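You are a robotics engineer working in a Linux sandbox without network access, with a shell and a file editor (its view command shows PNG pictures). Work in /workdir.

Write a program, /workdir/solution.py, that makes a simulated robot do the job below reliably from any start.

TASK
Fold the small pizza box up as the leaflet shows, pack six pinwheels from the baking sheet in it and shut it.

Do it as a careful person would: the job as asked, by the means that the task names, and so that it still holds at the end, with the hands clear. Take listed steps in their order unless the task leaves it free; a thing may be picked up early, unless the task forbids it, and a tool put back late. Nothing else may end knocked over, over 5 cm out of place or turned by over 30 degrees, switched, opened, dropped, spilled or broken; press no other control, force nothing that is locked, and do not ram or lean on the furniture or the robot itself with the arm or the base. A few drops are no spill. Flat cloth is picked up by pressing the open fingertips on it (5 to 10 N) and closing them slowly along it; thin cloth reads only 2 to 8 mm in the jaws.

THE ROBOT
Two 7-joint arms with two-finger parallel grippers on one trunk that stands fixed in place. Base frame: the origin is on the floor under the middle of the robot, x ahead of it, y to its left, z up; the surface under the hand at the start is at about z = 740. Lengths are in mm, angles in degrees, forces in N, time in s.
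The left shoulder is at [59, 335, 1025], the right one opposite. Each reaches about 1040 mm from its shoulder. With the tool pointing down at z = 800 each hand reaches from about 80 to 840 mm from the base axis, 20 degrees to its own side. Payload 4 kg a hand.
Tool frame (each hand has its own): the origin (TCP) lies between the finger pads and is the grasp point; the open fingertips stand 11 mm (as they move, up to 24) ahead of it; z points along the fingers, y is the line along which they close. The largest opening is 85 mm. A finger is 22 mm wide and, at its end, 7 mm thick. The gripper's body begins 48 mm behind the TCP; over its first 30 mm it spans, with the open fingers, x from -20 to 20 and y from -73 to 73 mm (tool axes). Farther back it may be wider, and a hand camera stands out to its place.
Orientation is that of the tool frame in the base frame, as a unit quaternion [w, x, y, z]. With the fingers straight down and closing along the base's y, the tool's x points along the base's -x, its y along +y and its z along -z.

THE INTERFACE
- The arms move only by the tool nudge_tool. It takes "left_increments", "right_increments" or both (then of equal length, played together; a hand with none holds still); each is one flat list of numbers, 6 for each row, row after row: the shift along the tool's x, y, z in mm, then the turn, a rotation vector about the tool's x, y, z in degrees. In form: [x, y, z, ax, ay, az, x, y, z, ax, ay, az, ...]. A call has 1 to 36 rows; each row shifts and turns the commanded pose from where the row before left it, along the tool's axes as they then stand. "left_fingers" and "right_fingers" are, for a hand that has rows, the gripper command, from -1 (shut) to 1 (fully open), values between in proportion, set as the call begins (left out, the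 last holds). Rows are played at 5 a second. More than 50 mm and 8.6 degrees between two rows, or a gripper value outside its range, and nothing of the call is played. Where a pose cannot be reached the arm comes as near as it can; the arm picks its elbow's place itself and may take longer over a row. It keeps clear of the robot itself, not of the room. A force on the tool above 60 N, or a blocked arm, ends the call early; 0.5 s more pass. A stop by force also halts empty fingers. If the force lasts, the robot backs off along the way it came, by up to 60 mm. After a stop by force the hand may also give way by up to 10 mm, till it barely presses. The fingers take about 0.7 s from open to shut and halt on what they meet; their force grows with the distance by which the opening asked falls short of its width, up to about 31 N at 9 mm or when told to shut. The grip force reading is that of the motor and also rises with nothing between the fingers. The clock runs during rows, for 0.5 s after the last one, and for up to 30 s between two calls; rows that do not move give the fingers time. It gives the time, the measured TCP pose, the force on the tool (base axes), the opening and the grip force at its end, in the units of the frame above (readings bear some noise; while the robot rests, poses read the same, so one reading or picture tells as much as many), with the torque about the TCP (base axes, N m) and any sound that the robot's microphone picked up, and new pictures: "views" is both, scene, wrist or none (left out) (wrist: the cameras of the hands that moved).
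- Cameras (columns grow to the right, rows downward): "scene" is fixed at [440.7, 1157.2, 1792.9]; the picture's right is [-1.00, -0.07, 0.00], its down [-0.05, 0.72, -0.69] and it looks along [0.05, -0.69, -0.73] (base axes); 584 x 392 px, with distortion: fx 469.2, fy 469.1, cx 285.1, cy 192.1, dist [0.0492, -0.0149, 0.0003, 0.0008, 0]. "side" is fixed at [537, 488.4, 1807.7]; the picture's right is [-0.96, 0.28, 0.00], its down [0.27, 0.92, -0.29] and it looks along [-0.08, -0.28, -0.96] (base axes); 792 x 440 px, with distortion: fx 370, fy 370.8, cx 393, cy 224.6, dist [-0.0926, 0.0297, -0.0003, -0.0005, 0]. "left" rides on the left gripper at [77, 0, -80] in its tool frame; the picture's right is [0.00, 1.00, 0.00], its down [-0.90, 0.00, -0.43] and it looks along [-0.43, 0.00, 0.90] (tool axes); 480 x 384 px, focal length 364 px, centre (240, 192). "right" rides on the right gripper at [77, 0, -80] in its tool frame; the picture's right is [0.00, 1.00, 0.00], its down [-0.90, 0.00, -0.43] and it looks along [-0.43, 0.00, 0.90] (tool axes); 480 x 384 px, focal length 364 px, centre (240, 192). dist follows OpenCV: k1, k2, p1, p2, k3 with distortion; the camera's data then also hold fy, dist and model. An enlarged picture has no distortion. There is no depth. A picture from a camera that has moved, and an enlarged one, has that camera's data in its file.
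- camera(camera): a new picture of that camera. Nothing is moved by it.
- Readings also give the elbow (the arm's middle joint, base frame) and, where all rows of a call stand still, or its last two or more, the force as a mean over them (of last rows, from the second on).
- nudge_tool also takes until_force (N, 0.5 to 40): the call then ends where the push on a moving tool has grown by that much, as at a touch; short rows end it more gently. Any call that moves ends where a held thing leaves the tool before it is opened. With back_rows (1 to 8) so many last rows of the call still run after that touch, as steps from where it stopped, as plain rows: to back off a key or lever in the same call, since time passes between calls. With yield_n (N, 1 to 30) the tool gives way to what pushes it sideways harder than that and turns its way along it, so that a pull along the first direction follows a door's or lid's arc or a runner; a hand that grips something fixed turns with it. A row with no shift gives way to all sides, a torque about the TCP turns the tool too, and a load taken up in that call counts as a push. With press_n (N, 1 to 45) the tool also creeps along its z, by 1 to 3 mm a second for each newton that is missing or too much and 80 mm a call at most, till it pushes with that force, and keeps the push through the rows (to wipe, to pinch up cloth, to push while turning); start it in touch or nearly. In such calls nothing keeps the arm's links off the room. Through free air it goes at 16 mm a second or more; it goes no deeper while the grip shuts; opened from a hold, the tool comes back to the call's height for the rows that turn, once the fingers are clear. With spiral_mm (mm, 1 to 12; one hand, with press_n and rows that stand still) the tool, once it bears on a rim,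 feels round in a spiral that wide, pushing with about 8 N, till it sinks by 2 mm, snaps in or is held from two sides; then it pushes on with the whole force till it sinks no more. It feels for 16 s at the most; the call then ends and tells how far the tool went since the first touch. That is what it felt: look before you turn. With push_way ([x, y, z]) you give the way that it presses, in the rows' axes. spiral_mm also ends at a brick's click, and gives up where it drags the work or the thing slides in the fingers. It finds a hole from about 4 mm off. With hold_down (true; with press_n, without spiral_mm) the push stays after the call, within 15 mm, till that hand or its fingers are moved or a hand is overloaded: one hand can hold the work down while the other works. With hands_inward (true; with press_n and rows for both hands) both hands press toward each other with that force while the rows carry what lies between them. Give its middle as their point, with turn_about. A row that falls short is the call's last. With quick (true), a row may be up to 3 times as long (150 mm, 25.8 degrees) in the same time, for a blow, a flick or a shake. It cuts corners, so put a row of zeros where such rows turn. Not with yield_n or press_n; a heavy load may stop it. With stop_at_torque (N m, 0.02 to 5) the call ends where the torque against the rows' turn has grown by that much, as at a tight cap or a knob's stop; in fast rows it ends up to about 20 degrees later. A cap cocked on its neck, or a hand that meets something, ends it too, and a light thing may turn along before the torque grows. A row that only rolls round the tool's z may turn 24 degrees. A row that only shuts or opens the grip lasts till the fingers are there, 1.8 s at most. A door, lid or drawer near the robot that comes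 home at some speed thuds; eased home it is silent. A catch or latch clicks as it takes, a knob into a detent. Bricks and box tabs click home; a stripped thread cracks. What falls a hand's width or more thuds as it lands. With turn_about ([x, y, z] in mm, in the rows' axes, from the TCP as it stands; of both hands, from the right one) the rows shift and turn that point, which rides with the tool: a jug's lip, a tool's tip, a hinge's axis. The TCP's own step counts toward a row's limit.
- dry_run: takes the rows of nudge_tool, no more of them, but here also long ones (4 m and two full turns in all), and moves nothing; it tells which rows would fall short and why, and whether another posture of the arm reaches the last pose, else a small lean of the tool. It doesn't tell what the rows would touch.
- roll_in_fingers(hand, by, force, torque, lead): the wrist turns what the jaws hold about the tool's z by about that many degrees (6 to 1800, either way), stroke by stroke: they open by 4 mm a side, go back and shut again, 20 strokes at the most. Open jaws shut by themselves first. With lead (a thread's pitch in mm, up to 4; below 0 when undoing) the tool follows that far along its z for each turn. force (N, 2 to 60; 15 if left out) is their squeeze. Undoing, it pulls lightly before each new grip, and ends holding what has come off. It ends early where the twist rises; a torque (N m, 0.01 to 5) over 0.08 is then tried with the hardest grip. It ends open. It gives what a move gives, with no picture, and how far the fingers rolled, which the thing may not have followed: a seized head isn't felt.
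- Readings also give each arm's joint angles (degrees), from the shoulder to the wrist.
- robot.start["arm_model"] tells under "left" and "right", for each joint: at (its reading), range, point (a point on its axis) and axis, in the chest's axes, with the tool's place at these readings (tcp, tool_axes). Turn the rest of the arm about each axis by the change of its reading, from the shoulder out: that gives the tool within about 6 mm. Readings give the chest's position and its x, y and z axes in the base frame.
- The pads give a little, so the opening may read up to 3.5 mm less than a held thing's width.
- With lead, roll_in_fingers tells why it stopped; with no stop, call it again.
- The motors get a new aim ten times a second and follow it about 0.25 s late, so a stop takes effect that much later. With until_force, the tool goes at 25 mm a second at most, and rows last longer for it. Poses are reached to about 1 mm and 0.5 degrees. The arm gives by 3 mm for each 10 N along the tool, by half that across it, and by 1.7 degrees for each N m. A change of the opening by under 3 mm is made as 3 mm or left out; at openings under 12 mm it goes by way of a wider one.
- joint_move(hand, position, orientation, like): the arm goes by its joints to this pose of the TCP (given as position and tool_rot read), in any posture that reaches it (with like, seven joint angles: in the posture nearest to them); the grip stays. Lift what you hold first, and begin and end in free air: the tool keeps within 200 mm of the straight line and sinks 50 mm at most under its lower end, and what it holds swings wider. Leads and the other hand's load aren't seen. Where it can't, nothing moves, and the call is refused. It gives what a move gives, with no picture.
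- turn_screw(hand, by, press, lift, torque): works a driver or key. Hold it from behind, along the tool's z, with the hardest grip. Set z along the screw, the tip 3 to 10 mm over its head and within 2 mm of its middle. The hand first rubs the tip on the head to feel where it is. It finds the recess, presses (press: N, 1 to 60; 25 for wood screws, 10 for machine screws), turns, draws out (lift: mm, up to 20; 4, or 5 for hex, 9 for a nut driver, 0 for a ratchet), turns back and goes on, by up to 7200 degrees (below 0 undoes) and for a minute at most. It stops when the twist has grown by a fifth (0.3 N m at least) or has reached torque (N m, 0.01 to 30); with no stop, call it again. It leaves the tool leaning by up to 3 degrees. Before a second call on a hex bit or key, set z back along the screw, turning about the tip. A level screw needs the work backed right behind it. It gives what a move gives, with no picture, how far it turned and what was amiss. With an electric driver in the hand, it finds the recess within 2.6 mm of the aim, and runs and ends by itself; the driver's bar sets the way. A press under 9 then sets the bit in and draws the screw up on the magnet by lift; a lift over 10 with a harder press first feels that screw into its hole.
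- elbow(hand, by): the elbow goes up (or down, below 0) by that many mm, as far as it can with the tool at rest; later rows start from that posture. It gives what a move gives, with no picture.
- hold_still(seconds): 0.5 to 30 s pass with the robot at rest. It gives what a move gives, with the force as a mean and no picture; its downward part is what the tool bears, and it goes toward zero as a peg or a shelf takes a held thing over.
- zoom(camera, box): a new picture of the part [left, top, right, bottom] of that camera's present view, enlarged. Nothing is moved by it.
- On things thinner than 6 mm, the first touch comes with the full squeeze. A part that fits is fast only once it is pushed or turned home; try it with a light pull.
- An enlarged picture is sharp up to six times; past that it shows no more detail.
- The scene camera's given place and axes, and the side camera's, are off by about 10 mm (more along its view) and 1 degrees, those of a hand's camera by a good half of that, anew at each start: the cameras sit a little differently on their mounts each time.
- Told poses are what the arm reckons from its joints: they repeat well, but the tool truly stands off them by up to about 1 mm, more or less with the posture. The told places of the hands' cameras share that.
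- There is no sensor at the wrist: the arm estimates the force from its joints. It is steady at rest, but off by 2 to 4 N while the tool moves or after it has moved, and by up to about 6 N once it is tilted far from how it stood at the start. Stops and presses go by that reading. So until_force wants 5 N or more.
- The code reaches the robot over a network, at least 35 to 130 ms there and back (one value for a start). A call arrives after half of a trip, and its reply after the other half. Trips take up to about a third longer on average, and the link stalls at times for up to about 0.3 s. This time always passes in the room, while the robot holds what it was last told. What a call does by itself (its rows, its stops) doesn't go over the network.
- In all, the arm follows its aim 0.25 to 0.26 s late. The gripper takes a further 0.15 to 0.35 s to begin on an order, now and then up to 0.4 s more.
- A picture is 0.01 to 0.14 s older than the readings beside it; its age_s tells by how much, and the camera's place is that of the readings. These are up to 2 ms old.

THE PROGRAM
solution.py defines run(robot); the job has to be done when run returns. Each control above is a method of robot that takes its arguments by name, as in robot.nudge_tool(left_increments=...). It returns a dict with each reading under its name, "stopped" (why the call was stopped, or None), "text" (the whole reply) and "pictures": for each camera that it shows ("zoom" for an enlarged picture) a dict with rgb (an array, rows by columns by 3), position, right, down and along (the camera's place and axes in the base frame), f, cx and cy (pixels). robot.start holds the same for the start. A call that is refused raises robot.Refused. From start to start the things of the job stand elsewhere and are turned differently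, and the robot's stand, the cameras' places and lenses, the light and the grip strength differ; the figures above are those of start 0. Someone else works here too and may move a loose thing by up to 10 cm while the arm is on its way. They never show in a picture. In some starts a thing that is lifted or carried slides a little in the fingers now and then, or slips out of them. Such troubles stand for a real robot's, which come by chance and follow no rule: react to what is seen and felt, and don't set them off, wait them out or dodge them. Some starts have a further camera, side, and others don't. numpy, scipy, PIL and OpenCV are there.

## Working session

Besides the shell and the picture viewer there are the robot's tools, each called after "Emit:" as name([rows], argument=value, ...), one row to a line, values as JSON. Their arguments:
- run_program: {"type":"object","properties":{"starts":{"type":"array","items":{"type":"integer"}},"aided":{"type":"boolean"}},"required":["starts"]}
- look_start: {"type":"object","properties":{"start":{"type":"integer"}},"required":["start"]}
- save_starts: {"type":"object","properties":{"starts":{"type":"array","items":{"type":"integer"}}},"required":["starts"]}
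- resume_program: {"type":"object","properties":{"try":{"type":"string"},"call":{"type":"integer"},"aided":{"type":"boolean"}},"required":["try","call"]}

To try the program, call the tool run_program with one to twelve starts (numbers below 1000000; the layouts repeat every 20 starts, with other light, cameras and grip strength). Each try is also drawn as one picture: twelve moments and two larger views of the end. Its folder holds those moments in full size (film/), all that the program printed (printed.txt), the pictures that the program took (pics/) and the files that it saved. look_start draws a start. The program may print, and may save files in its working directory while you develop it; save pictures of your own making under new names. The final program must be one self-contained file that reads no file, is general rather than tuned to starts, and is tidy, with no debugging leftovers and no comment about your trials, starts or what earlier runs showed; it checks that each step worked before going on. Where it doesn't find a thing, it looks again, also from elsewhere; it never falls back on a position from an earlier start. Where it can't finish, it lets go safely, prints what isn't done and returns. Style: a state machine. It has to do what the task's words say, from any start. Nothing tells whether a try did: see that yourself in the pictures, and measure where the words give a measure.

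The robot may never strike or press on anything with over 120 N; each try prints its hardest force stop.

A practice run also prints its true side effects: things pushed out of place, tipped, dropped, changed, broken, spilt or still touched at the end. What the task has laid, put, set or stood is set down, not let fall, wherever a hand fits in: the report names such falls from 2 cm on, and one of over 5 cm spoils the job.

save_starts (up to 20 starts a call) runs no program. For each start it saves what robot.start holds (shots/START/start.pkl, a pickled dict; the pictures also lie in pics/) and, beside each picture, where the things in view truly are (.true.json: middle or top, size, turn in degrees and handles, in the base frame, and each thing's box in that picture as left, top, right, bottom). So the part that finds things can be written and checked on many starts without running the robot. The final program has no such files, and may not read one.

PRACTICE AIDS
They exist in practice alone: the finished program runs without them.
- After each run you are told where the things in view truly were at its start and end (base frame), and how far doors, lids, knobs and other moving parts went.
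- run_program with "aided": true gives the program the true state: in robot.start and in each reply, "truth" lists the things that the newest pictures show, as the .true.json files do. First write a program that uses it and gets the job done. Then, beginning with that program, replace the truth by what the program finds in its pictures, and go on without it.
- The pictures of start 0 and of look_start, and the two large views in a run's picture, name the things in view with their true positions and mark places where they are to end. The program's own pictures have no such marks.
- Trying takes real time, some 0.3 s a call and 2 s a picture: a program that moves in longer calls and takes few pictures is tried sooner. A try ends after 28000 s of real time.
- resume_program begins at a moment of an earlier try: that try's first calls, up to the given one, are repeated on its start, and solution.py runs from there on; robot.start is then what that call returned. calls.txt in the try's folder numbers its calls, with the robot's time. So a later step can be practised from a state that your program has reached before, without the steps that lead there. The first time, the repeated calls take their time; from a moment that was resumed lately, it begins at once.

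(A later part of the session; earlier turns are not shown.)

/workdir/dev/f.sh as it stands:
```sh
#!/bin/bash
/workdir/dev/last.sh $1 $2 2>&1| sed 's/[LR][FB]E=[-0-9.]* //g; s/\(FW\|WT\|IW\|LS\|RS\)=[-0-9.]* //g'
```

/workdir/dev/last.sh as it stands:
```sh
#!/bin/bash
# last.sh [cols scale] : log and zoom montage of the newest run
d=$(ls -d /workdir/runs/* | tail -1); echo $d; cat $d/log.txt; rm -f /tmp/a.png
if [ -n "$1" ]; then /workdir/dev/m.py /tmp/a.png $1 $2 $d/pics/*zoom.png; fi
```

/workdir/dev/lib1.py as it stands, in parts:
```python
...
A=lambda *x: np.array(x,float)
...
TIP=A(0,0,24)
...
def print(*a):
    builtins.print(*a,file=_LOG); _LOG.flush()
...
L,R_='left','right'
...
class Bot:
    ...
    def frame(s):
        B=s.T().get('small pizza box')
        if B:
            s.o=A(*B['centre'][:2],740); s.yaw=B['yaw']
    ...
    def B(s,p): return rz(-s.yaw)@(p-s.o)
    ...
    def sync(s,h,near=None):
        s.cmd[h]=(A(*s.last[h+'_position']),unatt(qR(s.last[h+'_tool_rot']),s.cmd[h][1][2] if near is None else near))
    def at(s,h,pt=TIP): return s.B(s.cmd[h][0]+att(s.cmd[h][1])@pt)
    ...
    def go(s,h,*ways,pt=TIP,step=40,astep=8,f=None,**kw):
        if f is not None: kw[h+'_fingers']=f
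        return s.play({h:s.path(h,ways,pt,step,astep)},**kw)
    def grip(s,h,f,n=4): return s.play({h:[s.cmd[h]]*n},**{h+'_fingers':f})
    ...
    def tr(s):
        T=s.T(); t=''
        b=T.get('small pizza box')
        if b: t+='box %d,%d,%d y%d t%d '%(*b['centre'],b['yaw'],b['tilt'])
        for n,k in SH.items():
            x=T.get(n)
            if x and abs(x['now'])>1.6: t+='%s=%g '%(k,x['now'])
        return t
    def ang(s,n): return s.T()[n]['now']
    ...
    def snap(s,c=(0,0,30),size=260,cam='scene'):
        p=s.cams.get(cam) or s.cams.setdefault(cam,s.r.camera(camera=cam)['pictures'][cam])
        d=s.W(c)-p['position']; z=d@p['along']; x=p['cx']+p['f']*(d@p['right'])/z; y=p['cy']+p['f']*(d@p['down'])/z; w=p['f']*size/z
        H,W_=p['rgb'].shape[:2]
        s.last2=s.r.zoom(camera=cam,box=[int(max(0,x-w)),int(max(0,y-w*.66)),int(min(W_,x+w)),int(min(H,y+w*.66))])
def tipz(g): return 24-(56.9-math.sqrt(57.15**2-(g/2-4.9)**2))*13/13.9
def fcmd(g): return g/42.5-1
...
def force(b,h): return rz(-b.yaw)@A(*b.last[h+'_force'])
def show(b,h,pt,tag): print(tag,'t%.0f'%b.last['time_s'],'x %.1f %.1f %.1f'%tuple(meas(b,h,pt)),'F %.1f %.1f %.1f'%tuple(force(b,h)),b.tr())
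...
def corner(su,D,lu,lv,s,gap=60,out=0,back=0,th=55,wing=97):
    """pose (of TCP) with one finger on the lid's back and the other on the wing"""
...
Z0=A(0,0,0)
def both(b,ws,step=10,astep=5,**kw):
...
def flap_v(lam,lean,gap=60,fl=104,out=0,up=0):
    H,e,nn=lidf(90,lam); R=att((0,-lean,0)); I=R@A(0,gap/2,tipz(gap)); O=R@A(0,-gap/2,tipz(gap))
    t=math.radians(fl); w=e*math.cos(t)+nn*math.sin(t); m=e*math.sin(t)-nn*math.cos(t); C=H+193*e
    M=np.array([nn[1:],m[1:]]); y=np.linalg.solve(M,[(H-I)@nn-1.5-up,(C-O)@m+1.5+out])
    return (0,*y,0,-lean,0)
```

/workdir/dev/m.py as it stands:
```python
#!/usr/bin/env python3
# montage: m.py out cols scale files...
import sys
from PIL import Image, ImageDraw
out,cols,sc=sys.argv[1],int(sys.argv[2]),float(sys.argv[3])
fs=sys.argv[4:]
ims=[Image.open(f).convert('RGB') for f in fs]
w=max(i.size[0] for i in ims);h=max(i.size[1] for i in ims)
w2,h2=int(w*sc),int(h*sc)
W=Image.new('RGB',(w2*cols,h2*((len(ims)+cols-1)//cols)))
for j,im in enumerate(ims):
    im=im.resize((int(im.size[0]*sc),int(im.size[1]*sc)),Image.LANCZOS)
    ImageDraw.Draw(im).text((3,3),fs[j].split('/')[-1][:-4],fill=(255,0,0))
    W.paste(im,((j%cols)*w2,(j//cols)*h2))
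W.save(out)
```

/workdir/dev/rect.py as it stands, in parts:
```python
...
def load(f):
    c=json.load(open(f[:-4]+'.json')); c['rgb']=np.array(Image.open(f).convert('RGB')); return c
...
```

View /workdir/start0/pics/000_side.png

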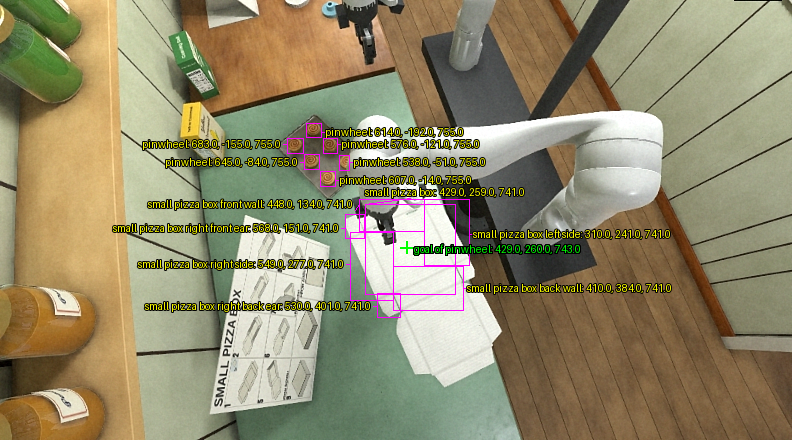

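```bash
cd /workdir; ls shots/7 shots/7/pics; python3 -c "
import json,glob
for f in sorted(glob.glob('shots/7/pics/*.true.json')):
    t=json.load(open(f)); t=t['things'] if isinstance(t,dict) else t
    print(f)
    for x in t:
        if 'pinw' in x['name'] or 'sheet' in x['name'] or x['name']=='small pizza box': print({k:v for k,v in x.items() if k!='box'})
" | cut -c1-330; cat runs/039_start7/printed.txt | tail -30 | cut -c1-300; tail -3 runs/039_start7/calls.txt | cut -c1-200
```

```text
shots/7:
pics
start.pkl

shots/7/pics:
000_left.json
000_left.png
000_left.true.json
000_right.json
000_right.png
000_right.true.json
000_scene.json
000_scene.png
000_scene.true.json
000_side.json
000_side.png
000_side.true.json
shots/7/pics/000_left.true.json
{'name': 'small pizza box', 'centre': [453.0, 176.0, 741.0], 'size': [193.0, 203.0, 3.0], 'yaw': 0.0, 'tilt': 0, 'foot_top_z': [740.0, 743.0]}
{'name': 'pinwheel', 'centre': [374.0, -187.0, 755.0], 'size': [45.0, 44.0, 23.0], 'yaw': 144.0, 'tilt': 0, 'foot_top_z': [744.0, 767.0]}
{'name': 'pinwheel', 'centre': [408.0, -294.0, 755.0], 'size': [45.0, 44.0, 23.0], 'yaw': 133.0, 'tilt': 0, 'foot_top_z': [744.0, 767.0]}
{'name': 'pinwheel', 'centre': [480.0, -151.0, 755.0], 'size': [45.0, 44.0, 23.0], 'yaw': -162.0, 'tilt': 0, 'foot_top_z': [744.0, 767.0]}
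{'name': 'pinwheel', 'centre': [444.0, -222.0, 755.0], 'size': [45.0, 44.0, 23.0], 'yaw': -23.0, 'tilt': 0, 'foot_top_z': [744.0, 767.0]}
{'name': 'pinwheel', 'centre': [338.0, -259.0, 755.0], 'size': [45.0, 44.0, 23.0], 'yaw': -109.0, 'tilt': 0, 'foot_top_z': [744.0, 767.0]}
{'name': 'pinwheel', 'centre': [410.0, -116.0, 755.0], 'size': [45.0, 44.0, 23.0], 'yaw': -106.0, 'tilt': 0, 'foot_top_z': [744.0, 767.0]}
{'name': 'baking sheet', 'centre': [409.0, -205.0, 744.0], 'size': [170.0, 260.0, 8.0], 'yaw': 153.0, 'tilt': 0, 'foot_top_z': [740.0, 748.0]}
shots/7/pics/000_right.true.json
{'name': 'small pizza box', 'centre': [453.0, 176.0, 741.0], 'size': [193.0, 203.0, 3.0], 'yaw': 0.0, 'tilt': 0, 'foot_top_z': [740.0, 743.0]}
{'name': 'pinwheel', 'centre': [374.0, -187.0, 755.0], 'size': [45.0, 44.0, 23.0], 'yaw': 144.0, 'tilt': 0, 'foot_top_z': [744.0, 767.0]}
{'name': 'pinwheel', 'centre': [408.0, -294.0, 755.0], 'size': [45.0, 44.0, 23.0], 'yaw': 133.0, 'tilt': 0, 'foot_top_z': [744.0, 767.0]}
{'name': 'pinwheel', 'centre': [480.0, -151.0, 755.0], 'size': [45.0, 44.0, 23.0], 'yaw': -162.0, 'tilt': 0, 'foot_top_z': [744.0, 767.0]}
{'name': 'pinwheel', 'centre': [444.0, -222.0, 755.0], 'size': [45.0, 44.0, 23.0], 'yaw': -23.0, 'tilt': 0, 'foot_top_z': [744.0, 767.0]}
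{'name': 'pinwheel', 'centre': [338.0, -259.0, 755.0], 'size': [45.0, 44.0, 23.0], 'yaw': -109.0, 'tilt': 0, 'foot_top_z': [744.0, 767.0]}
{'name': 'pinwheel', 'centre': [410.0, -116.0, 755.0], 'size': [45.0, 44.0, 23.0], 'yaw': -106.0, 'tilt': 0, 'foot_top_z': [744.0, 767.0]}
{'name': 'baking sheet', 'centre': [409.0, -205.0, 744.0], 'size': [170.0, 260.0, 8.0], 'yaw': 153.0, 'tilt': 0, 'foot_top_z': [740.0, 748.0]}
shots/7/pics/000_scene.true.json
{'name': 'small pizza box', 'centre': [453.0, 176.0, 741.0], 'size': [193.0, 203.0, 3.0], 'yaw': 0.0, 'tilt': 0, 'foot_top_z': [740.0, 743.0]}
{'name': 'pinwheel', 'centre': [374.0, -187.0, 755.0], 'size': [45.0, 44.0, 23.0], 'yaw': 144.0, 'tilt': 0, 'foot_top_z': [744.0, 767.0]}
{'name': 'pinwheel', 'centre': [408.0, -294.0, 755.0], 'size': [45.0, 44.0, 23.0], 'yaw': 133.0, 'tilt': 0, 'foot_top_z': [744.0, 767.0]}
{'name': 'pinwheel', 'centre': [480.0, -151.0, 755.0], 'size': [45.0, 44.0, 23.0], 'yaw': -162.0, 'tilt': 0, 'foot_top_z': [744.0, 767.0]}
{'name': 'pinwheel', 'centre': [444.0, -222.0, 755.0], 'size': [45.0, 44.0, 23.0], 'yaw': -23.0, 'tilt': 0, 'foot_top_z': [744.0, 767.0]}
{'name': 'pinwheel', 'centre': [338.0, -259.0, 755.0], 'size': [45.0, 44.0, 23.0], 'yaw': -109.0, 'tilt': 0, 'foot_top_z': [744.0, 767.0]}
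{'name': 'pinwheel', 'centre': [410.0, -116.0, 755.0], 'size': [45.0, 44.0, 23.0], 'yaw': -106.0, 'tilt': 0, 'foot_top_z': [744.0, 767.0]}
{'name': 'baking sheet', 'centre': [409.0, -205.0, 744.0], 'size': [170.0, 260.0, 8.0], 'yaw': 153.0, 'tilt': 0, 'foot_top_z': [740.0, 748.0]}
shots/7/pics/000_side.true.json
{'name': 'small pizza box', 'centre': [453.0, 176.0, 741.0], 'size': [193.0, 203.0, 3.0], 'yaw': 0.0, 'tilt': 0, 'foot_top_z': [740.0, 743.0]}
{'name': 'pinwheel', 'centre': [374.0, -187.0, 755.0], 'size': [45.0, 44.0, 23.0], 'yaw': 144.0, 'tilt': 0, 'foot_top_z': [744.0, 767.0]}
{'name': 'pinwheel', 'centre': [408.0, -294.0, 755.0], 'size': [45.0, 44.0, 23.0], 'yaw': 133.0, 'tilt': 0, 'foot_top_z': [744.0, 767.0]}
{'name': 'pinwheel', 'centre': [480.0, -151.0, 755.0], 'size': [45.0, 44.0, 23.0], 'yaw': -162.0, 'tilt': 0, 'foot_top_z': [744.0, 767.0]}
{'name': 'pinwheel', 'centre': [444.0, -222.0, 755.0], 'size': [45.0, 44.0, 23.0], 'yaw': -23.0, 'tilt': 0, 'foot_top_z': [744.0, 767.0]}
{'name': 'pinwheel', 'centre': [338.0, -259.0, 755.0], 'size': [45.0, 44.0, 23.0], 'yaw': -109.0, 'tilt': 0, 'foot_top_z': [744.0, 767.0]}
{'name': 'pinwheel', 'centre': [410.0, -116.0, 755.0], 'size': [45.0, 44.0, 23.0], 'yaw': -106.0, 'tilt': 0, 'foot_top_z': [744.0, 767.0]}
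{'name': 'baking sheet', 'centre': [409.0, -205.0, 744.0], 'size': [170.0, 260.0, 8.0], 'yaw': 153.0, 'tilt': 0, 'foot_top_z': [740.0, 748.0]}
167 436.6 s nudge_tool
168 437.8 s nudge_tool
169 437.9 s zoom
```

```bash
cd /workdir; cat dev/lib1.py > solution.py; cat >> solution.py <<'E'
def run(robot):
    b=Bot(robot); h=R_
    b.grip(h,fcmd(40)); b.sync(h); b.go(h,(0,-98,120))
    PW=[(480,-151),(410,-116),(374,-187),(444,-222),(408,-294),(338,-259)]
    spots=[(55,45),(0,45),(-55,45),(55,-40),(0,-40),(-55,-40)]
    S=lambda t: print(t,'gap',b.last[h+'_finger_gap'],'f',b.last[h+'_finger_force'],b.last[h+'_force'])
    for p,q,g in zip(PW,spots,(43,42,41,44,40,42)):
        x=b.B(A(*p,740))
        b.go(h,(x[0],x[1],110,0,0,0),pt=Z0,f=fcmd(62)); b.go(h,(x[0],x[1],23,0,0,0),pt=Z0,step=20); S('down')
        b.grip(h,fcmd(50),4); S('50')
        b.grip(h,fcmd(g),5); S('ask %d'%g)
        b.go(h,(x[0],x[1],100,0,0,0),pt=Z0,step=20,views='wrist'); S('up')
        b.go(h,(*q,100,0,0,0),(*q,22.5,0,0,0),pt=Z0,step=25); S('placed')
        b.grip(h,fcmd(56),4); b.sync(h); b.go(h,(*q,110,0,0,0),pt=Z0)
    b.go(h,(0,-60,250,0,0,0),views='both'); b.snap((0,0,30),200); print(b.tr())
    print([(x['centre']) for x in b.last['truth'] if x['name']=='pinwheel'] if isinstance(b.last['truth'],list) else '')
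E
```

```text
(no output)
```

Emit:
resume_program(try="runs/039_start7", call=169, aided=true)

```text
start 7: the program ran to its end; ended at 556 s after 56 calls; force stops 0; side effects: none; picture: runs/041_start7/film.png
truly, at the start (base frame, mm): small pizza box middle [453.0, 176.0, 741.0], turned 0.0 degrees; pinwheel middle [374.0, -187.0, 755.0], turned 144.0 degrees; small pizza box inside top [453.0, 178.0, 743.0], turned 0.0 degrees; pinwheel middle [408.0, -294.0, 755.0], turned 133.0 degrees; pinwheel middle [480.0, -151.0, 755.0], turned -162.0 degrees; pinwheel middle [444.0, -222.0, 755.0], turned -23.0 degrees; pinwheel middle [338.0, -259.0, 755.0], turned -109.0 degrees; pinwheel middle [410.0, -116.0, 755.0], turned -106.0 degrees; small pizza box right front ear middle [574.0, 48.0, 741.0], turned to -0.0 degrees (shut 90.0, open 0.0); small pizza box right side middle [575.0, 176.0, 741.0], turned to 0.0 degrees (shut 90.0, open 0.0); small pizza box front wall middle [453.0, 50.0, 741.0], turned to -0.0 degrees (shut 90.0, open 0.0); small pizza box wall top middle [452.0, 22.0, 741.0], turned to -0.0 degrees (shut 90.0, open 0.0); small pizza box inner wall middle [452.0, -5.0, 741.0], turned to 0.0 degrees (shut 90.0, open 0.0); pizza box leaflet middle [775.0, 113.0, 873.0], turned -94.0 degrees; baking sheet middle [409.0, -205.0, 744.0], turned 153.0 degrees; box of yellow cornmeal middle [835.0, -330.0, 825.0], turned -100.0 degrees
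truly, at the end (base frame, mm): small pizza box middle [461.0, 116.0, 741.0], turned 0.0 degrees; pinwheel middle [517.0, 162.0, 754.0], turned -161.0 degrees; small pizza box inside top [461.0, 118.0, 743.0], turned 0.0 degrees; pinwheel middle [461.0, 162.0, 754.0], turned -105.0 degrees; pinwheel middle [407.0, 163.0, 754.0], turned 144.0 degrees; pinwheel middle [518.0, 76.0, 754.0], turned -26.0 degrees; pinwheel middle [464.0, 80.0, 754.0], turned 129.0 degrees; pinwheel middle [410.0, 79.0, 754.0], turned -108.0 degrees; small pizza box lid flap middle [462.0, 431.0, 874.0], turned to 66.5 degrees (shut 90.0, open 0.0); small pizza box lid middle [462.0, 347.0, 810.0], turned to -1.4 degrees (shut 90.0, open 0.0); small pizza box left lid wing middle [363.0, 341.0, 827.0], turned to 69.7 degrees (shut 90.0, open 0.0); small pizza box right lid wing middle [561.0, 341.0, 827.0], turned to 67.7 degrees (shut 90.0, open 0.0); small pizza box wall top middle [461.0, 18.0, 791.0], turned to 79.6 degrees (shut 90.0, open 0.0); small pizza box inner wall middle [461.0, 22.0, 768.0], turned to 99.5 degrees (shut 90.0, open 0.0); small pizza box front wall middle [461.0, 14.0, 766.0], turned to 89.5 degrees (shut 90.0, open 0.0); small pizza box left front ear middle [393.0, 18.0, 767.0], turned to 89.6 degrees (shut 90.0, open 0.0)
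truly, parts that move: small pizza box right front ear turns from 90 (shut) to 0 (open) degrees: -0 at the start, -0 to -0 on the way, -0 at the end; small pizza box right side turns from 90 (shut) to 0 (open) degrees: 0 at the start, 0 to 88.8 on the way, 88.8 at the end; small pizza box front wall turns from 90 (shut) to 0 (open) degrees: -0 at the start, -0 to 89.6 on the way, 89.5 at the end; small pizza box wall top turns from 90 (shut) to 0 (open) degrees: -0 at the start, -0 to 79.6 on the way, 79.6 at the end; small pizza box inner wall turns from 90 (shut) to 0 (open) degrees: 0 at the start, 0 to 100.8 on the way, 99.5 at the end; small pizza box lid flap turns from 90 (shut) to 0 (open) degrees: 66.6 at the start, 66.5 to 66.6 on the way, 66.5 at the end; small pizza box left side turns from 90 (shut) to 0 (open) degrees: 88.8 at the start, 88.8 to 88.8 on the way, 88.8 at the end; small pizza box lid turns from 90 (shut) to 0 (open) degrees: -1.1 at the start, -1.4 to -1.1 on the way, -1.4 at the end
```

```bash
cd /workdir; dev/last.sh; d=$(ls -d runs/* | tail -1); ls $d/pics; dev/m.py /tmp/a.png 3 0.8 $(ls $d/pics/*right.png | head -5) $d/pics/*zoom.png
```

```text
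/workdir/runs/041_start7
down gap 62.4 f 0.0 [-2.9, 0.1, -0.9]
50 gap 50.4 f 0.4 [-1.7, -1.9, 5.4]
ask 43 gap 43.3 f 7.1 [-1.3, 0.0, 5.6]
up gap 42.8 f 6.5 [-0.7, -1.1, 0.1]
placed gap 43.3 f 7.2 [-2.8, 1.9, 4.1]
down gap 62.4 f 0.9 [-0.4, -0.1, 4.3]
50 gap 50.4 f 0.1 [0.6, -0.1, 3.2]
ask 42 gap 43.3 f 3.8 [-1.6, -0.8, 5.6]
up gap 43.3 f 3.5 [-0.8, -1.3, 0.7]
placed gap 43.3 f 3.8 [-2.5, 0.9, 0.8]
down gap 62.8 f 0.1 [-1.2, 0.9, 1.4]
50 gap 49.6 f 0.0 [-1.7, 0.6, 5.1]
ask 41 gap 43.3 f 7.0 [-1.5, -1.0, 7.0]
up gap 43.3 f 6.3 [-0.8, 0.2, -1.4]
placed gap 43.3 f 6.5 [-2.4, -2.7, 8.3]
down gap 63.2 f 2.4 [-3.4, -0.4, 11.6]
50 gap 48.7 f 1.5 [-1.0, 1.5, 8.4]
ask 44 gap 42.8 f 6.5 [-1.2, -0.3, 8.9]
up gap 42.4 f 4.6 [-1.9, 0.6, 2.1]
placed gap 42.8 f 4.9 [-2.3, -0.3, 4.0]
down gap 61.9 f 0.0 [-2.9, 1.6, 10.2]
50 gap 50.4 f 1.2 [-3.9, -1.8, 8.3]
ask 40 gap 42.4 f 6.5 [-1.0, -0.8, 11.7]
up gap 42.4 f 6.8 [-0.3, 0.6, 0.5]
placed gap 42.0 f 8.0 [-2.9, -1.6, 8.0]
down gap 62.8 f 0.0 [0.1, -1.8, 3.3]
50 gap 50.0 f 5.0 [-4.0, 1.0, 15.4]
ask 42 gap 43.7 f 3.8 [-3.0, 0.3, 20.0]
up gap 43.7 f 3.5 [-0.1, 1.4, -0.2]
placed gap 43.7 f 4.3 [-2.0, -3.1, 11.6]
box 461,116,741 y0 t0 RS=88.8 FW=89.5 WT=79.6 IW=99.5 LW=69.7 RW=67.7 FL=66.5 
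[[517.0, 162.0, 754.0], [461.0, 162.0, 754.0], [407.0, 163.0, 754.0], [518.0, 76.0, 754.0], [464.0, 80.0, 754.0], [410.0, 79.0, 754.0]]
213_zoom.json
213_zoom.png
220_right.json
220_right.png
230_right.json
230_right.png
238_right.json
238_right.png
248_right.json
248_right.png
258_right.json
258_right.png
267_right.json
267_right.png
271_right.json
271_right.png
271_scene.json
271_scene.png
272_scene.json
272_scene.png
273_zoom.json
273_zoom.png
```

View /tmp/a.png

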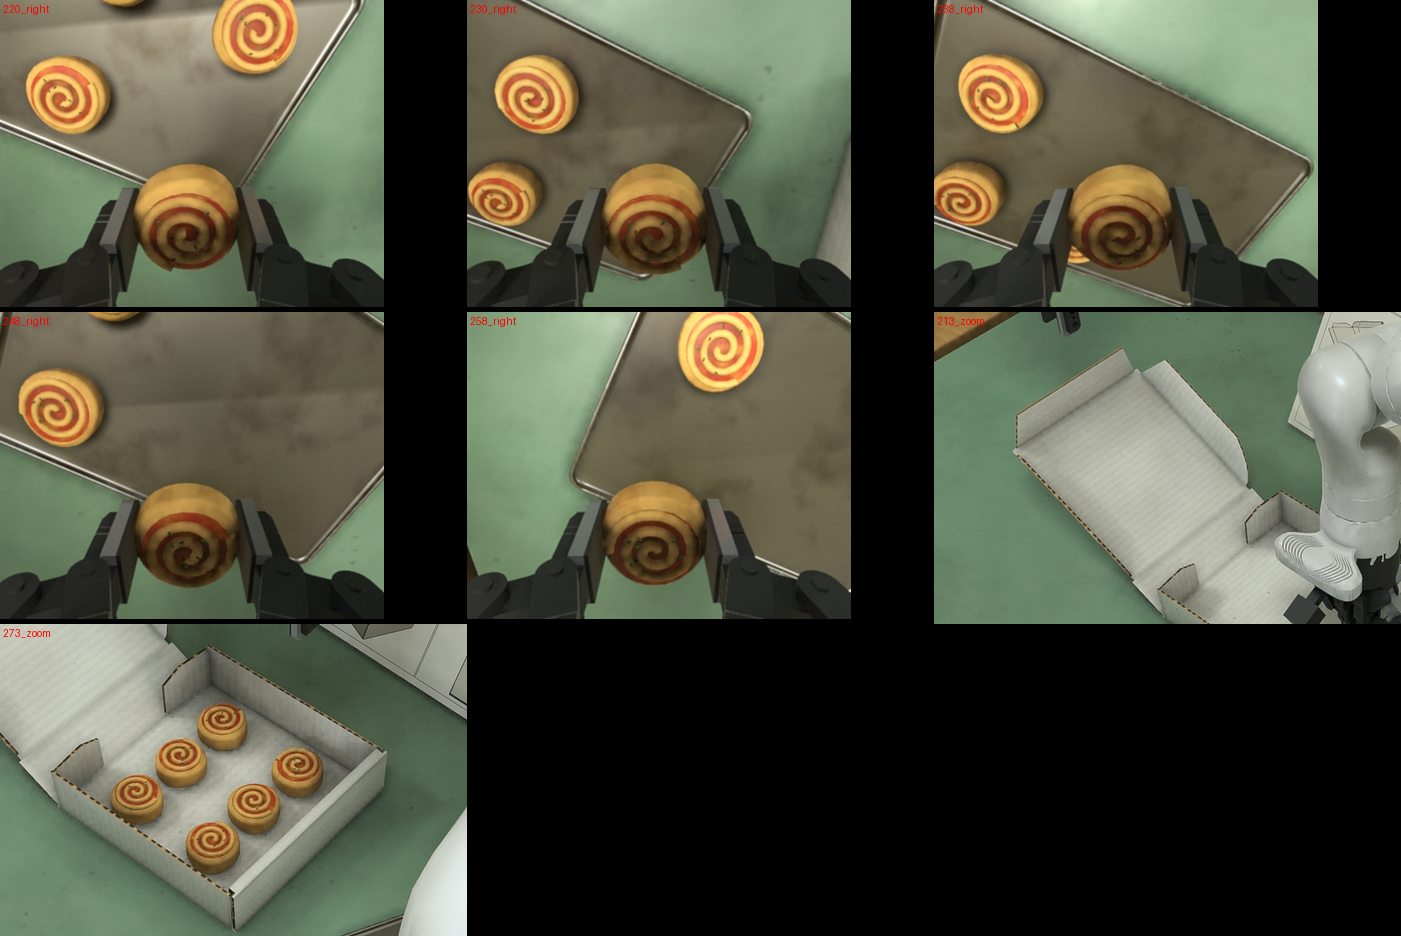

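```bash
cd /workdir
cat dev/lib1.py > solution.py; cat >> solution.py <<'E'
def run(robot):
    b=Bot(robot); g=29
    b.go(R_,(-150,-80,280,-8,-14,-55),pt=Z0,f=fcmd(60),views='both'); b.frame()
    x=corner(1,g,0,55,250,out=30,back=32)
    b.go(L,(100,330,300,0,20,200),(*x[:2],260,*x[3:]),x,pt=Z0,f=fcmd(60))
    b.go(L,corner(1,g,0,55,158,out=30,back=32),pt=Z0,step=20); show(b,L,TIP,'under')
    b.go(L,*[corner(1,D,8*(D-30)/70,min(55,90-D+(D-30)*.28),158,out=22) for D in range(30,95,4)],pt=Z0,step=15,views='scene'); show(b,L,TIP,'raised'); b.snap((0,100,100),260)
    x=corner(-1,94,-8,-14,250,out=25,back=12)
    b.go(R_,(-150,60,330,-8,-14,-55),x,pt=Z0); b.go(R_,corner(-1,94,-8,-14,158,out=25,back=12),pt=Z0,step=20); show(b,R_,TIP,'R in')
    def C(D,out=0):
        k=max(0,(D-102)/40); s=158-30*min(k,1)
        return corner(1,D,8,8-8*min(k,1),s,out=out),corner(-1,D,-8,-14-10*min(k,1),s,out=out)
    both(b,[C(94,22),C(94)],step=5); show(b,L,TIP,'wings'); b.snap((0,100,100),260)
    for D0 in (94,106,118,130):
        both(b,[C(D) for D in range(D0+3,D0+13,3)],views='scene'); show(b,L,TIP,'D%d'%(D0+12))
    b.snap((0,100,100),260)
    both(b,[C(146),C(150)]); both(b,[C(150,12)]); show(b,L,TIP,'out')
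    b.snap((0,100,100),260)
E
```

```text
(no output)
```

Emit:
resume_program(try="runs/041_start7", call=225, aided=true)

```text
start 7: the program ran to its end; ended at 583 s after 19 calls; force stops 0; side effects: pizzabox lid is still touched; picture: runs/042_start7/film.png
truly, at the start (base frame, mm): small pizza box middle [453.0, 176.0, 741.0], turned 0.0 degrees; pinwheel middle [374.0, -187.0, 755.0], turned 144.0 degrees; small pizza box inside top [453.0, 178.0, 743.0], turned 0.0 degrees; pinwheel middle [408.0, -294.0, 755.0], turned 133.0 degrees; pinwheel middle [480.0, -151.0, 755.0], turned -162.0 degrees; pinwheel middle [444.0, -222.0, 755.0], turned -23.0 degrees; pinwheel middle [338.0, -259.0, 755.0], turned -109.0 degrees; pinwheel middle [410.0, -116.0, 755.0], turned -106.0 degrees; small pizza box right front ear middle [574.0, 48.0, 741.0], turned to -0.0 degrees (shut 90.0, open 0.0); small pizza box right side middle [575.0, 176.0, 741.0], turned to 0.0 degrees (shut 90.0, open 0.0); small pizza box front wall middle [453.0, 50.0, 741.0], turned to -0.0 degrees (shut 90.0, open 0.0); small pizza box wall top middle [452.0, 22.0, 741.0], turned to -0.0 degrees (shut 90.0, open 0.0); small pizza box inner wall middle [452.0, -5.0, 741.0], turned to 0.0 degrees (shut 90.0, open 0.0); pizza box leaflet middle [775.0, 113.0, 873.0], turned -94.0 degrees; baking sheet middle [409.0, -205.0, 744.0], turned 153.0 degrees; box of yellow cornmeal middle [835.0, -330.0, 825.0], turned -100.0 degrees
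truly, at the end (base frame, mm): small pizza box middle [460.0, 107.0, 741.0], turned -1.0 degrees; pinwheel middle [406.0, 156.0, 754.0], turned 143.0 degrees; pinwheel middle [517.0, 67.0, 754.0], turned -27.0 degrees; pinwheel middle [462.0, 72.0, 754.0], turned 130.0 degrees; pinwheel middle [406.0, 73.0, 754.0], turned -105.0 degrees; small pizza box right lid wing middle [553.0, 116.0, 826.0], turned to 86.6 degrees (shut 90.0, open 0.0); small pizza box left lid wing middle [367.0, 119.0, 826.0], turned to 86.7 degrees (shut 90.0, open 0.0); small pizza box lid middle [460.0, 130.0, 841.0], turned to 63.6 degrees (shut 90.0, open 0.0); small pizza box left side middle [363.0, 109.0, 766.0], turned to 88.8 degrees (shut 90.0, open 0.0); small pizza box right side middle [557.0, 105.0, 766.0], turned to 88.8 degrees (shut 90.0, open 0.0); small pizza box lid flap middle [458.0, 32.0, 879.0], turned to 66.6 degrees (shut 90.0, open 0.0); small pizza box wall top middle [458.0, 8.0, 791.0], turned to 79.5 degrees (shut 90.0, open 0.0); small pizza box right back ear middle [531.0, 204.0, 767.0], turned to 89.2 degrees (shut 90.0, open 0.0); small pizza box left back ear middle [392.0, 207.0, 767.0], turned to 89.2 degrees (shut 90.0, open 0.0); small pizza box inner wall middle [458.0, 12.0, 768.0], turned to 99.5 degrees (shut 90.0, open 0.0); small pizza box front wall middle [458.0, 5.0, 766.0], turned to 89.5 degrees (shut 90.0, open 0.0)
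truly, parts that move: small pizza box right front ear turns from 90 (shut) to 0 (open) degrees: -0 at the start, -0 to -0 on the way, -0 at the end; small pizza box right side turns from 90 (shut) to 0 (open) degrees: 0 at the start, 0 to 88.8 on the way, 88.8 at the end; small pizza box front wall turns from 90 (shut) to 0 (open) degrees: -0 at the start, -0 to 89.6 on the way, 89.5 at the end; small pizza box wall top turns from 90 (shut) to 0 (open) degrees: -0 at the start, -0 to 79.6 on the way, 79.5 at the end; small pizza box inner wall turns from 90 (shut) to 0 (open) degrees: 0 at the start, 0 to 100.8 on the way, 99.5 at the end; small pizza box lid flap turns from 90 (shut) to 0 (open) degrees: 66.6 at the start, 66.5 to 66.9 on the way, 66.6 at the end; small pizza box left side turns from 90 (shut) to 0 (open) degrees: 88.8 at the start, 88.8 to 88.8 on the way, 88.8 at the end; small pizza box lid turns from 90 (shut) to 0 (open) degrees: -1.1 at the start, -1.4 to 63.9 on the way, 63.6 at the end
```

```bash
cd /workdir; dev/f.sh; d=$(ls -d runs/* | tail -1); dev/m.py /tmp/a.png 2 0.9 $(ls $d/pics/*zoom.png | tail -4)
```

```text
/workdir/runs/042_start7
under t560 x 102.0 288.8 75.8 F -0.6 0.8 -3.5 box 461,117,741 y0 t0 BW=28.9 LW=69.7 RW=67.7 FL=66.5 
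raised t567 x 92.8 83.0 202.2 F 1.1 2.9 -0.9 box 462,116,741 y-1 t0 BW=86.7 LID=7 LW=69.7 RW=67.7 FL=66.5 
R in t571 x -97.5 97.9 197.6 F -0.1 -0.3 0.5 box 462,116,741 y-1 t0 LID=7 LW=69.7 RW=67.7 FL=66.5 
wings t573 x 72.3 82.1 200.8 F 3.8 1.0 -1.4 box 461,114,742 y-1 t0 BW=88.1 LID=7.3 LW=89 RW=95.9 FL=66.5 
D106 t575 x 71.4 50.7 192.4 F 2.7 2.2 2.5 box 460,106,741 y-1 t0 LID=13 LW=94.9 RW=94.5 FL=66.5 
D118 t576 x 71.2 24.8 171.9 F 2.4 1.1 1.9 box 460,105,741 y0 t0 LID=23.3 LW=96.5 RW=93.4 FL=66.5 
D130 t578 x 71.8 4.9 148.4 F 0.9 0.7 2.7 box 460,105,741 y0 t0 LID=37.1 LW=96.2 RW=93.2 FL=66.9 
D142 t579 x 72.6 -6.7 122.3 F 1.7 2.6 1.1 box 460,106,741 y0 t0 LID=58.5 LW=96.5 RW=92.2 FL=66.6 
out t583 x 84.2 -17.4 106.8 F -1.9 2.5 -0.4 box 460,107,741 y-1 t0 LID=63.6 LW=86.7 RW=86.6 FL=66.6 
```

View /tmp/a.png

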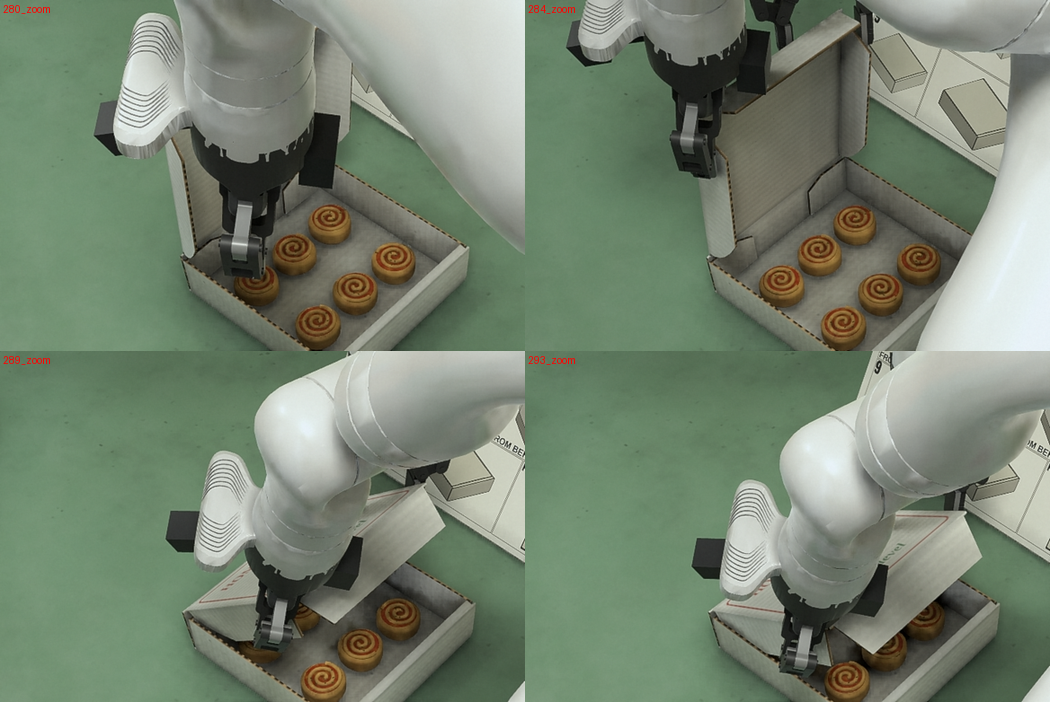

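```bash
cd /workdir
cat dev/lib1.py > solution.py; cat >> solution.py <<'E'
def run(robot):
    b=Bot(robot); b.sync(L,235); b.sync(R_,-55)
    b.go(R_,b.at(R_)+A(-5,10,130),views='scene'); show(b,R_,TIP,'R off')
    b.go(L,b.at(L)+A(5,30,100),(60,200,230,0,10,235),views='scene'); show(b,R_,TIP,'L off')
    b.last=b.r.hold_still(seconds=5); b.go(R_,(0,-100,260,0,-20,0),views='both'); show(b,R_,TIP,'wait');b.snap((0,0,50),200); b.frame()
    lam=b.ang('lid'); 
    x=flap_v(lam,25,out=22,up=10); b.go(R_,(*(A(*x[:3])+A(0,-20,60)),*x[3:]),x,pt=Z0,step=15,views='scene'); show(b,R_,TIP,'R on')
    b.go(R_,*[flap_v(l,25,out=22) for l in np.linspace(lam,68,5)],pt=Z0,step=5,views='scene'); show(b,R_,TIP,'68')
    b.go(L,(0,150,100,0,10,180),(0,104+6.5+4,100,0,10,180),(0,104+6.5+3,35,0,10,180),f=-1,step=20,views='scene'); show(b,L,TIP,'backstop')
    b.go(R_,flap_v(68,25),pt=Z0,step=4,views='scene'); show(b,R_,TIP,'flap in'); b.snap((0,0,50),200)
    for l in (72,75,78,80,82):
        b.go(R_,flap_v(l,25),pt=Z0,step=3,views='scene'); show(b,R_,TIP,'lam%d'%l)
    b.snap((0,0,50),200)
    b.go(R_,flap_v(82,25,out=15),flap_v(82,25,out=15,up=40),pt=Z0,step=10,views='scene'); show(b,R_,TIP,'off')
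    b.go(R_,(0,-70,110,0,0,0),f=-1); b.go(R_,(0,-70,80,0,0,0))
    for z in (66,58,54,52,50,48):
        b.go(R_,(0,-70,z,0,0,0),step=3,views='scene'); show(b,R_,TIP,'press')
    b.go(R_,(0,-70,160,0,0,0),views='scene'); show(b,R_,TIP,'R off')
    b.go(L,(0,140,40),(0,160,200),views='scene'); show(b,R_,TIP,'L off')
    b.last=b.r.hold_still(seconds=20); b.go(R_,(0,-150,200,0,0,0),views='both'); show(b,R_,TIP,'later'); b.snap((0,0,50),200)
E
```

```text
(no output)
```

Emit:
resume_program(try="runs/042_start7", call=244, aided=true)

```text
start 7: the program ran to its end; ended at 655 s after 33 calls; force stops 0; side effects: pizzabox flap is still touched; picture: runs/043_start7/film.png
truly, at the start (base frame, mm): small pizza box middle [453.0, 176.0, 741.0], turned 0.0 degrees; pinwheel middle [374.0, -187.0, 755.0], turned 144.0 degrees; small pizza box inside top [453.0, 178.0, 743.0], turned 0.0 degrees; pinwheel middle [408.0, -294.0, 755.0], turned 133.0 degrees; pinwheel middle [480.0, -151.0, 755.0], turned -162.0 degrees; pinwheel middle [444.0, -222.0, 755.0], turned -23.0 degrees; pinwheel middle [338.0, -259.0, 755.0], turned -109.0 degrees; pinwheel middle [410.0, -116.0, 755.0], turned -106.0 degrees; small pizza box right front ear middle [574.0, 48.0, 741.0], turned to -0.0 degrees (shut 90.0, open 0.0); small pizza box right side middle [575.0, 176.0, 741.0], turned to 0.0 degrees (shut 90.0, open 0.0); small pizza box front wall middle [453.0, 50.0, 741.0], turned to -0.0 degrees (shut 90.0, open 0.0); small pizza box wall top middle [452.0, 22.0, 741.0], turned to -0.0 degrees (shut 90.0, open 0.0); small pizza box inner wall middle [452.0, -5.0, 741.0], turned to 0.0 degrees (shut 90.0, open 0.0); pizza box leaflet middle [775.0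, 113.0, 873.0], turned -94.0 degrees; baking sheet middle [409.0, -205.0, 744.0], turned 153.0 degrees; box of yellow cornmeal middle [835.0, -330.0, 825.0], turned -100.0 degrees
truly, at the end (base frame, mm): small pizza box middle [458.0, 9.0, 742.0], turned -1.0 degrees; pinwheel middle [515.0, 58.0, 754.0], turned -162.0 degrees; small pizza box inside top [458.0, 10.0, 743.0], turned -1.0 degrees; pinwheel middle [459.0, 58.0, 755.0], turned -105.0 degrees; pinwheel middle [404.0, 61.0, 755.0], turned 143.0 degrees; pinwheel middle [515.0, -32.0, 754.0], turned -28.0 degrees; pinwheel middle [459.0, -27.0, 755.0], turned 130.0 degrees; pinwheel middle [403.0, -24.0, 755.0], turned -107.0 degrees; small pizza box lid flap middle [457.0, -39.0, 926.0], turned to -51.4 degrees (shut 90.0, open 0.0); small pizza box lid middle [458.0, 39.0, 848.0], turned to 60.9 degrees (shut 90.0, open 0.0); small pizza box left lid wing middle [365.0, 27.0, 834.0], turned to 87.2 degrees (shut 90.0, open 0.0); small pizza box right lid wing middle [551.0, 23.0, 834.0], turned to 87.1 degrees (shut 90.0, open 0.0); small pizza box wall top middle [456.0, -90.0, 791.0], turned to 79.5 degrees (shut 90.0, open 0.0); small pizza box inner wall middle [456.0, -86.0, 768.0], turned to 99.5 degrees (shut 90.0, open 0.0); small pizza box front wall middle [456.0, -93.0, 766.0], turned to 89.5 degrees (shut 90.0, open 0.0); small pizza box left side middle [361.0, 10.0, 766.0], turned to 89.4 degrees (shut 90.0, open 0.0)
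truly, parts that move: small pizza box right front ear turns from 90 (shut) to 0 (open) degrees: -0 at the start, -0 to -0 on the way, -0 at the end; small pizza box right side turns from 90 (shut) to 0 (open) degrees: 0 at the start, 0 to 89.5 on the way, 89.3 at the end; small pizza box front wall turns from 90 (shut) to 0 (open) degrees: -0 at the start, -0 to 89.5 on the way, 89.5 at the end; small pizza box wall top turns from 90 (shut) to 0 (open) degrees: -0 at the start, -0 to 79.5 on the way, 79.5 at the end; small pizza box inner wall turns from 90 (shut) to 0 (open) degrees: 0 at the start, 0 to 99.5 on the way, 99.5 at the end; small pizza box lid flap turns from 90 (shut) to 0 (open) degrees: 66.5 at the start, -133.8 to 79 on the way, -51.4 at the end; small pizza box lid turns from 90 (shut) to 0 (open) degrees: -1.4 at the start, -1.4 to 92.5 on the way, 60.9 at the end; small pizza box left lid wing turns from 90 (shut) to 0 (open) degrees: 69.7 at the start, 69.7 to 96.5 on the way, 87.2 at the end
```

```bash
cd /workdir; dev/f.sh; d=$(ls -d runs/* | tail -1); dev/m.py /tmp/a.png 2 0.9 $(ls $d/pics/*zoom.png | tail -4)
```

```text
/workdir/runs/043_start7
R off t584 x -88.7 5.5 234.1 F 0.1 0.6 -0.8 box 460,107,741 y-1 t0 LID=63.1 RW=86.6 FL=66.6 
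L off t587 x -88.8 5.3 234.0 F -2.7 -0.9 0.2 box 460,107,741 y-1 t0 LID=58.6 LW=86.5 RW=86.5 FL=66.6 
wait t594 x -0.2 -99.3 260.9 F -1.2 1.2 -0.6 box 460,107,741 y-1 t0 BW=84.7 LID=55.1 LW=85.9 RW=85.8 FL=66.6 
R on t597 x -1.0 -60.9 144.2 F 0.4 0.9 0.9 box 460,107,741 y-1 t0 LID=57.5 LW=86.3 RW=86.3 FL=66.5 
68 t600 x -0.9 -76.0 97.1 F -2.0 1.0 0.2 box 460,107,741 y-1 t0 LID=67.1 LW=86.9 RW=86.9 FL=66.5 
backstop t604 x -0.1 114.3 34.7 F 0.1 1.6 -0.5 box 460,107,741 y-1 t0 BW=90.5 LID=67 LW=86.9 FL=66.5 
flap in t606 x 0.9 -58.9 92.2 F -3.0 -11.1 9.6 box 460,109,741 y-1 t0 BW=84.9 LID=72.4 LW=86.9 FL=79 
lam72 t608 x 1.3 -61.0 83.9 F -2.9 -11.9 11.1 box 461,109,741 y-1 t0 BW=85.3 LID=74.7 LW=87 RW=87 FL=76.8 
lam75 t610 x 1.9 -65.5 75.7 F -3.0 -18.8 12.6 box 462,113,741 y-1 t0 BW=85.8 LID=77.7 LW=87.1 RW=87.1 FL=66.4 
SHORT right 10.7 [-3.7, 52.9, -55.0, 102.3, 40.5, 29.9, 114.3] [-3.7, -19.1, 12.8]
lam78 t611 x 2.4 -67.5 67.7 F -3.4 -19.2 12.8 box 462,114,741 y0 t0 BW=86.1 LID=80.2 LW=87.2 RW=87.2 FL=61.4 
SHORT right 11.3 [-3.6, 53.2, -54.5, 102.6, 40.9, 29.1, 114.2] [-4.6, -21.4, 11.6]
lam80 t612 x 2.3 -68.4 62.5 F -4.2 -21.5 11.6 box 462,114,741 y0 t0 BW=86.3 LID=81.7 LW=87.2 RW=87.2 FL=58.7 
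SHORT right 11.5 [-3.5, 53.5, -53.9, 102.9, 41.4, 28.2, 114.0] [-4.4, -22.3, 11.8]
lam82 t614 x 2.3 -68.6 57.7 F -4.0 -22.4 11.8 box 462,115,742 y0 t0 BW=86.5 LID=83.2 LW=87.3 RW=87.3 FL=56 
off t618 x -0.1 -77.7 97.5 F -2.1 1.4 1.2 box 459,96,741 y-1 t0 BW=88.6 LID=67.1 LW=86.8 RW=86.8 FL=68.9 
press t625 x 1.0 -69.8 72.2 F -0.9 -10.1 12.2 box 462,116,741 y-1 t0 BW=89.7 LID=92.5 LW=87.9 RW=87.9 FL=-112.3 
SHORT right 13.3 [19.2, 52.8, -45.8, 81.1, 40.0, 62.9, 106.9] [-3.5, -4.6, 20.6]
press t626 x 0.8 -65.1 70.3 F -3.4 -4.7 20.6 box 462,116,741 y-1 t0 BW=89.8 LID=92.4 LW=87.9 RW=87.9 FL=-120.5 
SHORT right 16.8 [19.2, 52.9, -45.8, 81.1, 40.1, 62.5, 106.8] [-3.3, -2.9, 25.2]
press t627 x 0.8 -63.1 69.3 F -3.2 -3.0 25.2 box 462,116,741 y-1 t0 BW=90 LID=92.3 LW=87.9 RW=87.9 FL=-124.2 
SHORT right 18.4 [19.3, 53.0, -45.8, 81.1, 40.2, 62.3, 106.7] [-3.2, -0.9, 26.6]
press t628 x 1.1 -61.3 68.3 F -3.2 -1.0 26.6 box 462,116,742 y-1 t0 BW=90.2 LID=92.1 LW=87.9 RW=87.9 FL=-127.8 
SHORT right 20.0 [19.4, 53.1, -45.7, 81.1, 40.2, 62.1, 106.6] [-1.5, 1.0, 26.9]
press t629 x 1.1 -59.9 67.3 F -1.5 1.0 26.9 box 462,116,742 y-1 t0 BW=90.5 LID=91.8 LW=87.9 RW=87.9 FL=-131.4 
SHORT right 21.4 [19.5, 53.2, -45.7, 81.1, 40.3, 61.9, 106.6] [-1.9, 0.7, 27.0]
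press t629 x 1.0 -58.9 66.4 F -1.9 0.7 27.0 box 462,115,742 y-1 t0 BW=90.6 LID=91.7 LW=87.9 RW=87.9 FL=-133.8 
R off t631 x -0.6 -67.6 160.1 F -0.3 -2.7 0.6 box 461,106,742 y-1 t0 BW=84.8 LID=72.1 LW=87.5 RW=87.5 FL=-73.7 
L off t633 x -1.5 -66.1 160.2 F -2.2 -1.2 0.6 box 460,111,741 y-1 t0 BW=84.8 LID=72.1 LW=87.5 RW=87.5 FL=-69.9 
later t654 x -1.3 -145.9 199.7 F -1.6 -0.3 0.1 box 458,9,742 y-1 t0 LID=60.9 LW=87.2 RW=87.1 FL=-51.4 
```

View /tmp/a.png

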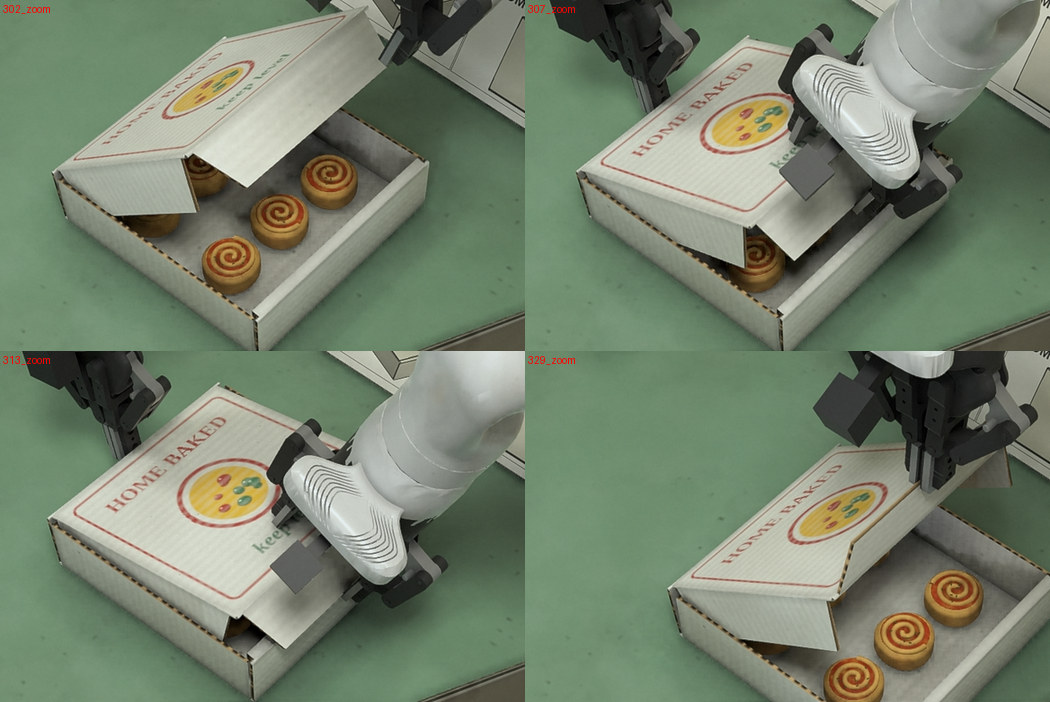

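```bash
cd /workdir
cat dev/lib1.py > solution.py; cat >> solution.py <<'E'
def run(robot):
    b=Bot(robot); b.sync(L,235); b.sync(R_,-55)
    b.go(R_,b.at(R_)+A(-5,10,130),(0,-100,260,0,-15,0),f=fcmd(36))
    b.go(L,b.at(L)+A(5,30,100),(0,170,200,0,0,270),views='scene'); show(b,R_,TIP,'L off'); b.frame()
    tp=A(0,0,tipz(70))
    b.go(L,(0,126,100,0,0,270),(0,126,30,0,0,270),(0,103+11+1,30,0,0,270),pt=tp,f=fcmd(70),step=20,views='scene'); show(b,L,TIP,'backstop')
    lam=b.ang('lid'); V=lambda l,**k: flap_v(l,15,gap=36,**k)
    x=V(lam,out=14,up=8); b.go(R_,(*(A(*x[:3])+A(0,-20,60)),*x[3:]),x,pt=Z0,step=15,views='scene'); show(b,R_,TIP,'R on')
    b.go(R_,*[V(l,out=14) for l in np.linspace(lam,70,5)],pt=Z0,step=5,views='scene'); show(b,R_,TIP,'70')
    b.go(R_,V(70,fl=106),pt=Z0,step=3,views='scene'); show(b,R_,TIP,'flap in'); b.snap((0,0,50),200)
    for l in (74,78,80,82):
        b.go(R_,V(l,fl=104-(l-70)*.5),pt=Z0,step=3,views='scene'); show(b,R_,TIP,'lam%d'%l)
    b.snap((0,0,50),200)
    b.go(R_,V(82,out=10,fl=98),pt=Z0,step=3,views='scene'); show(b,R_,TIP,'out')
    b.go(R_,V(82,out=10,up=40),pt=Z0,step=10,views='scene'); show(b,R_,TIP,'off')
    b.go(R_,(0,-70,110,0,0,0),f=-1); b.go(R_,(0,-70,80,0,0,0))
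    for z in (66,58,54,52,50,48):
        b.go(R_,(0,-70,z,0,0,0),step=3,views='scene'); show(b,R_,TIP,'press')
        if force(b,R_)[2]>12: break
    b.go(R_,(0,-70,160,0,0,0),views='scene'); show(b,R_,TIP,'R off')
    b.go(L,(0,140,40),(0,160,200),views='scene'); show(b,R_,TIP,'L off')
    b.last=b.r.hold_still(seconds=20); b.go(R_,(0,-70,260,0,0,0),views='both'); show(b,R_,TIP,'later'); b.snap((0,0,50),200)
E
```

```text
(no output)
```

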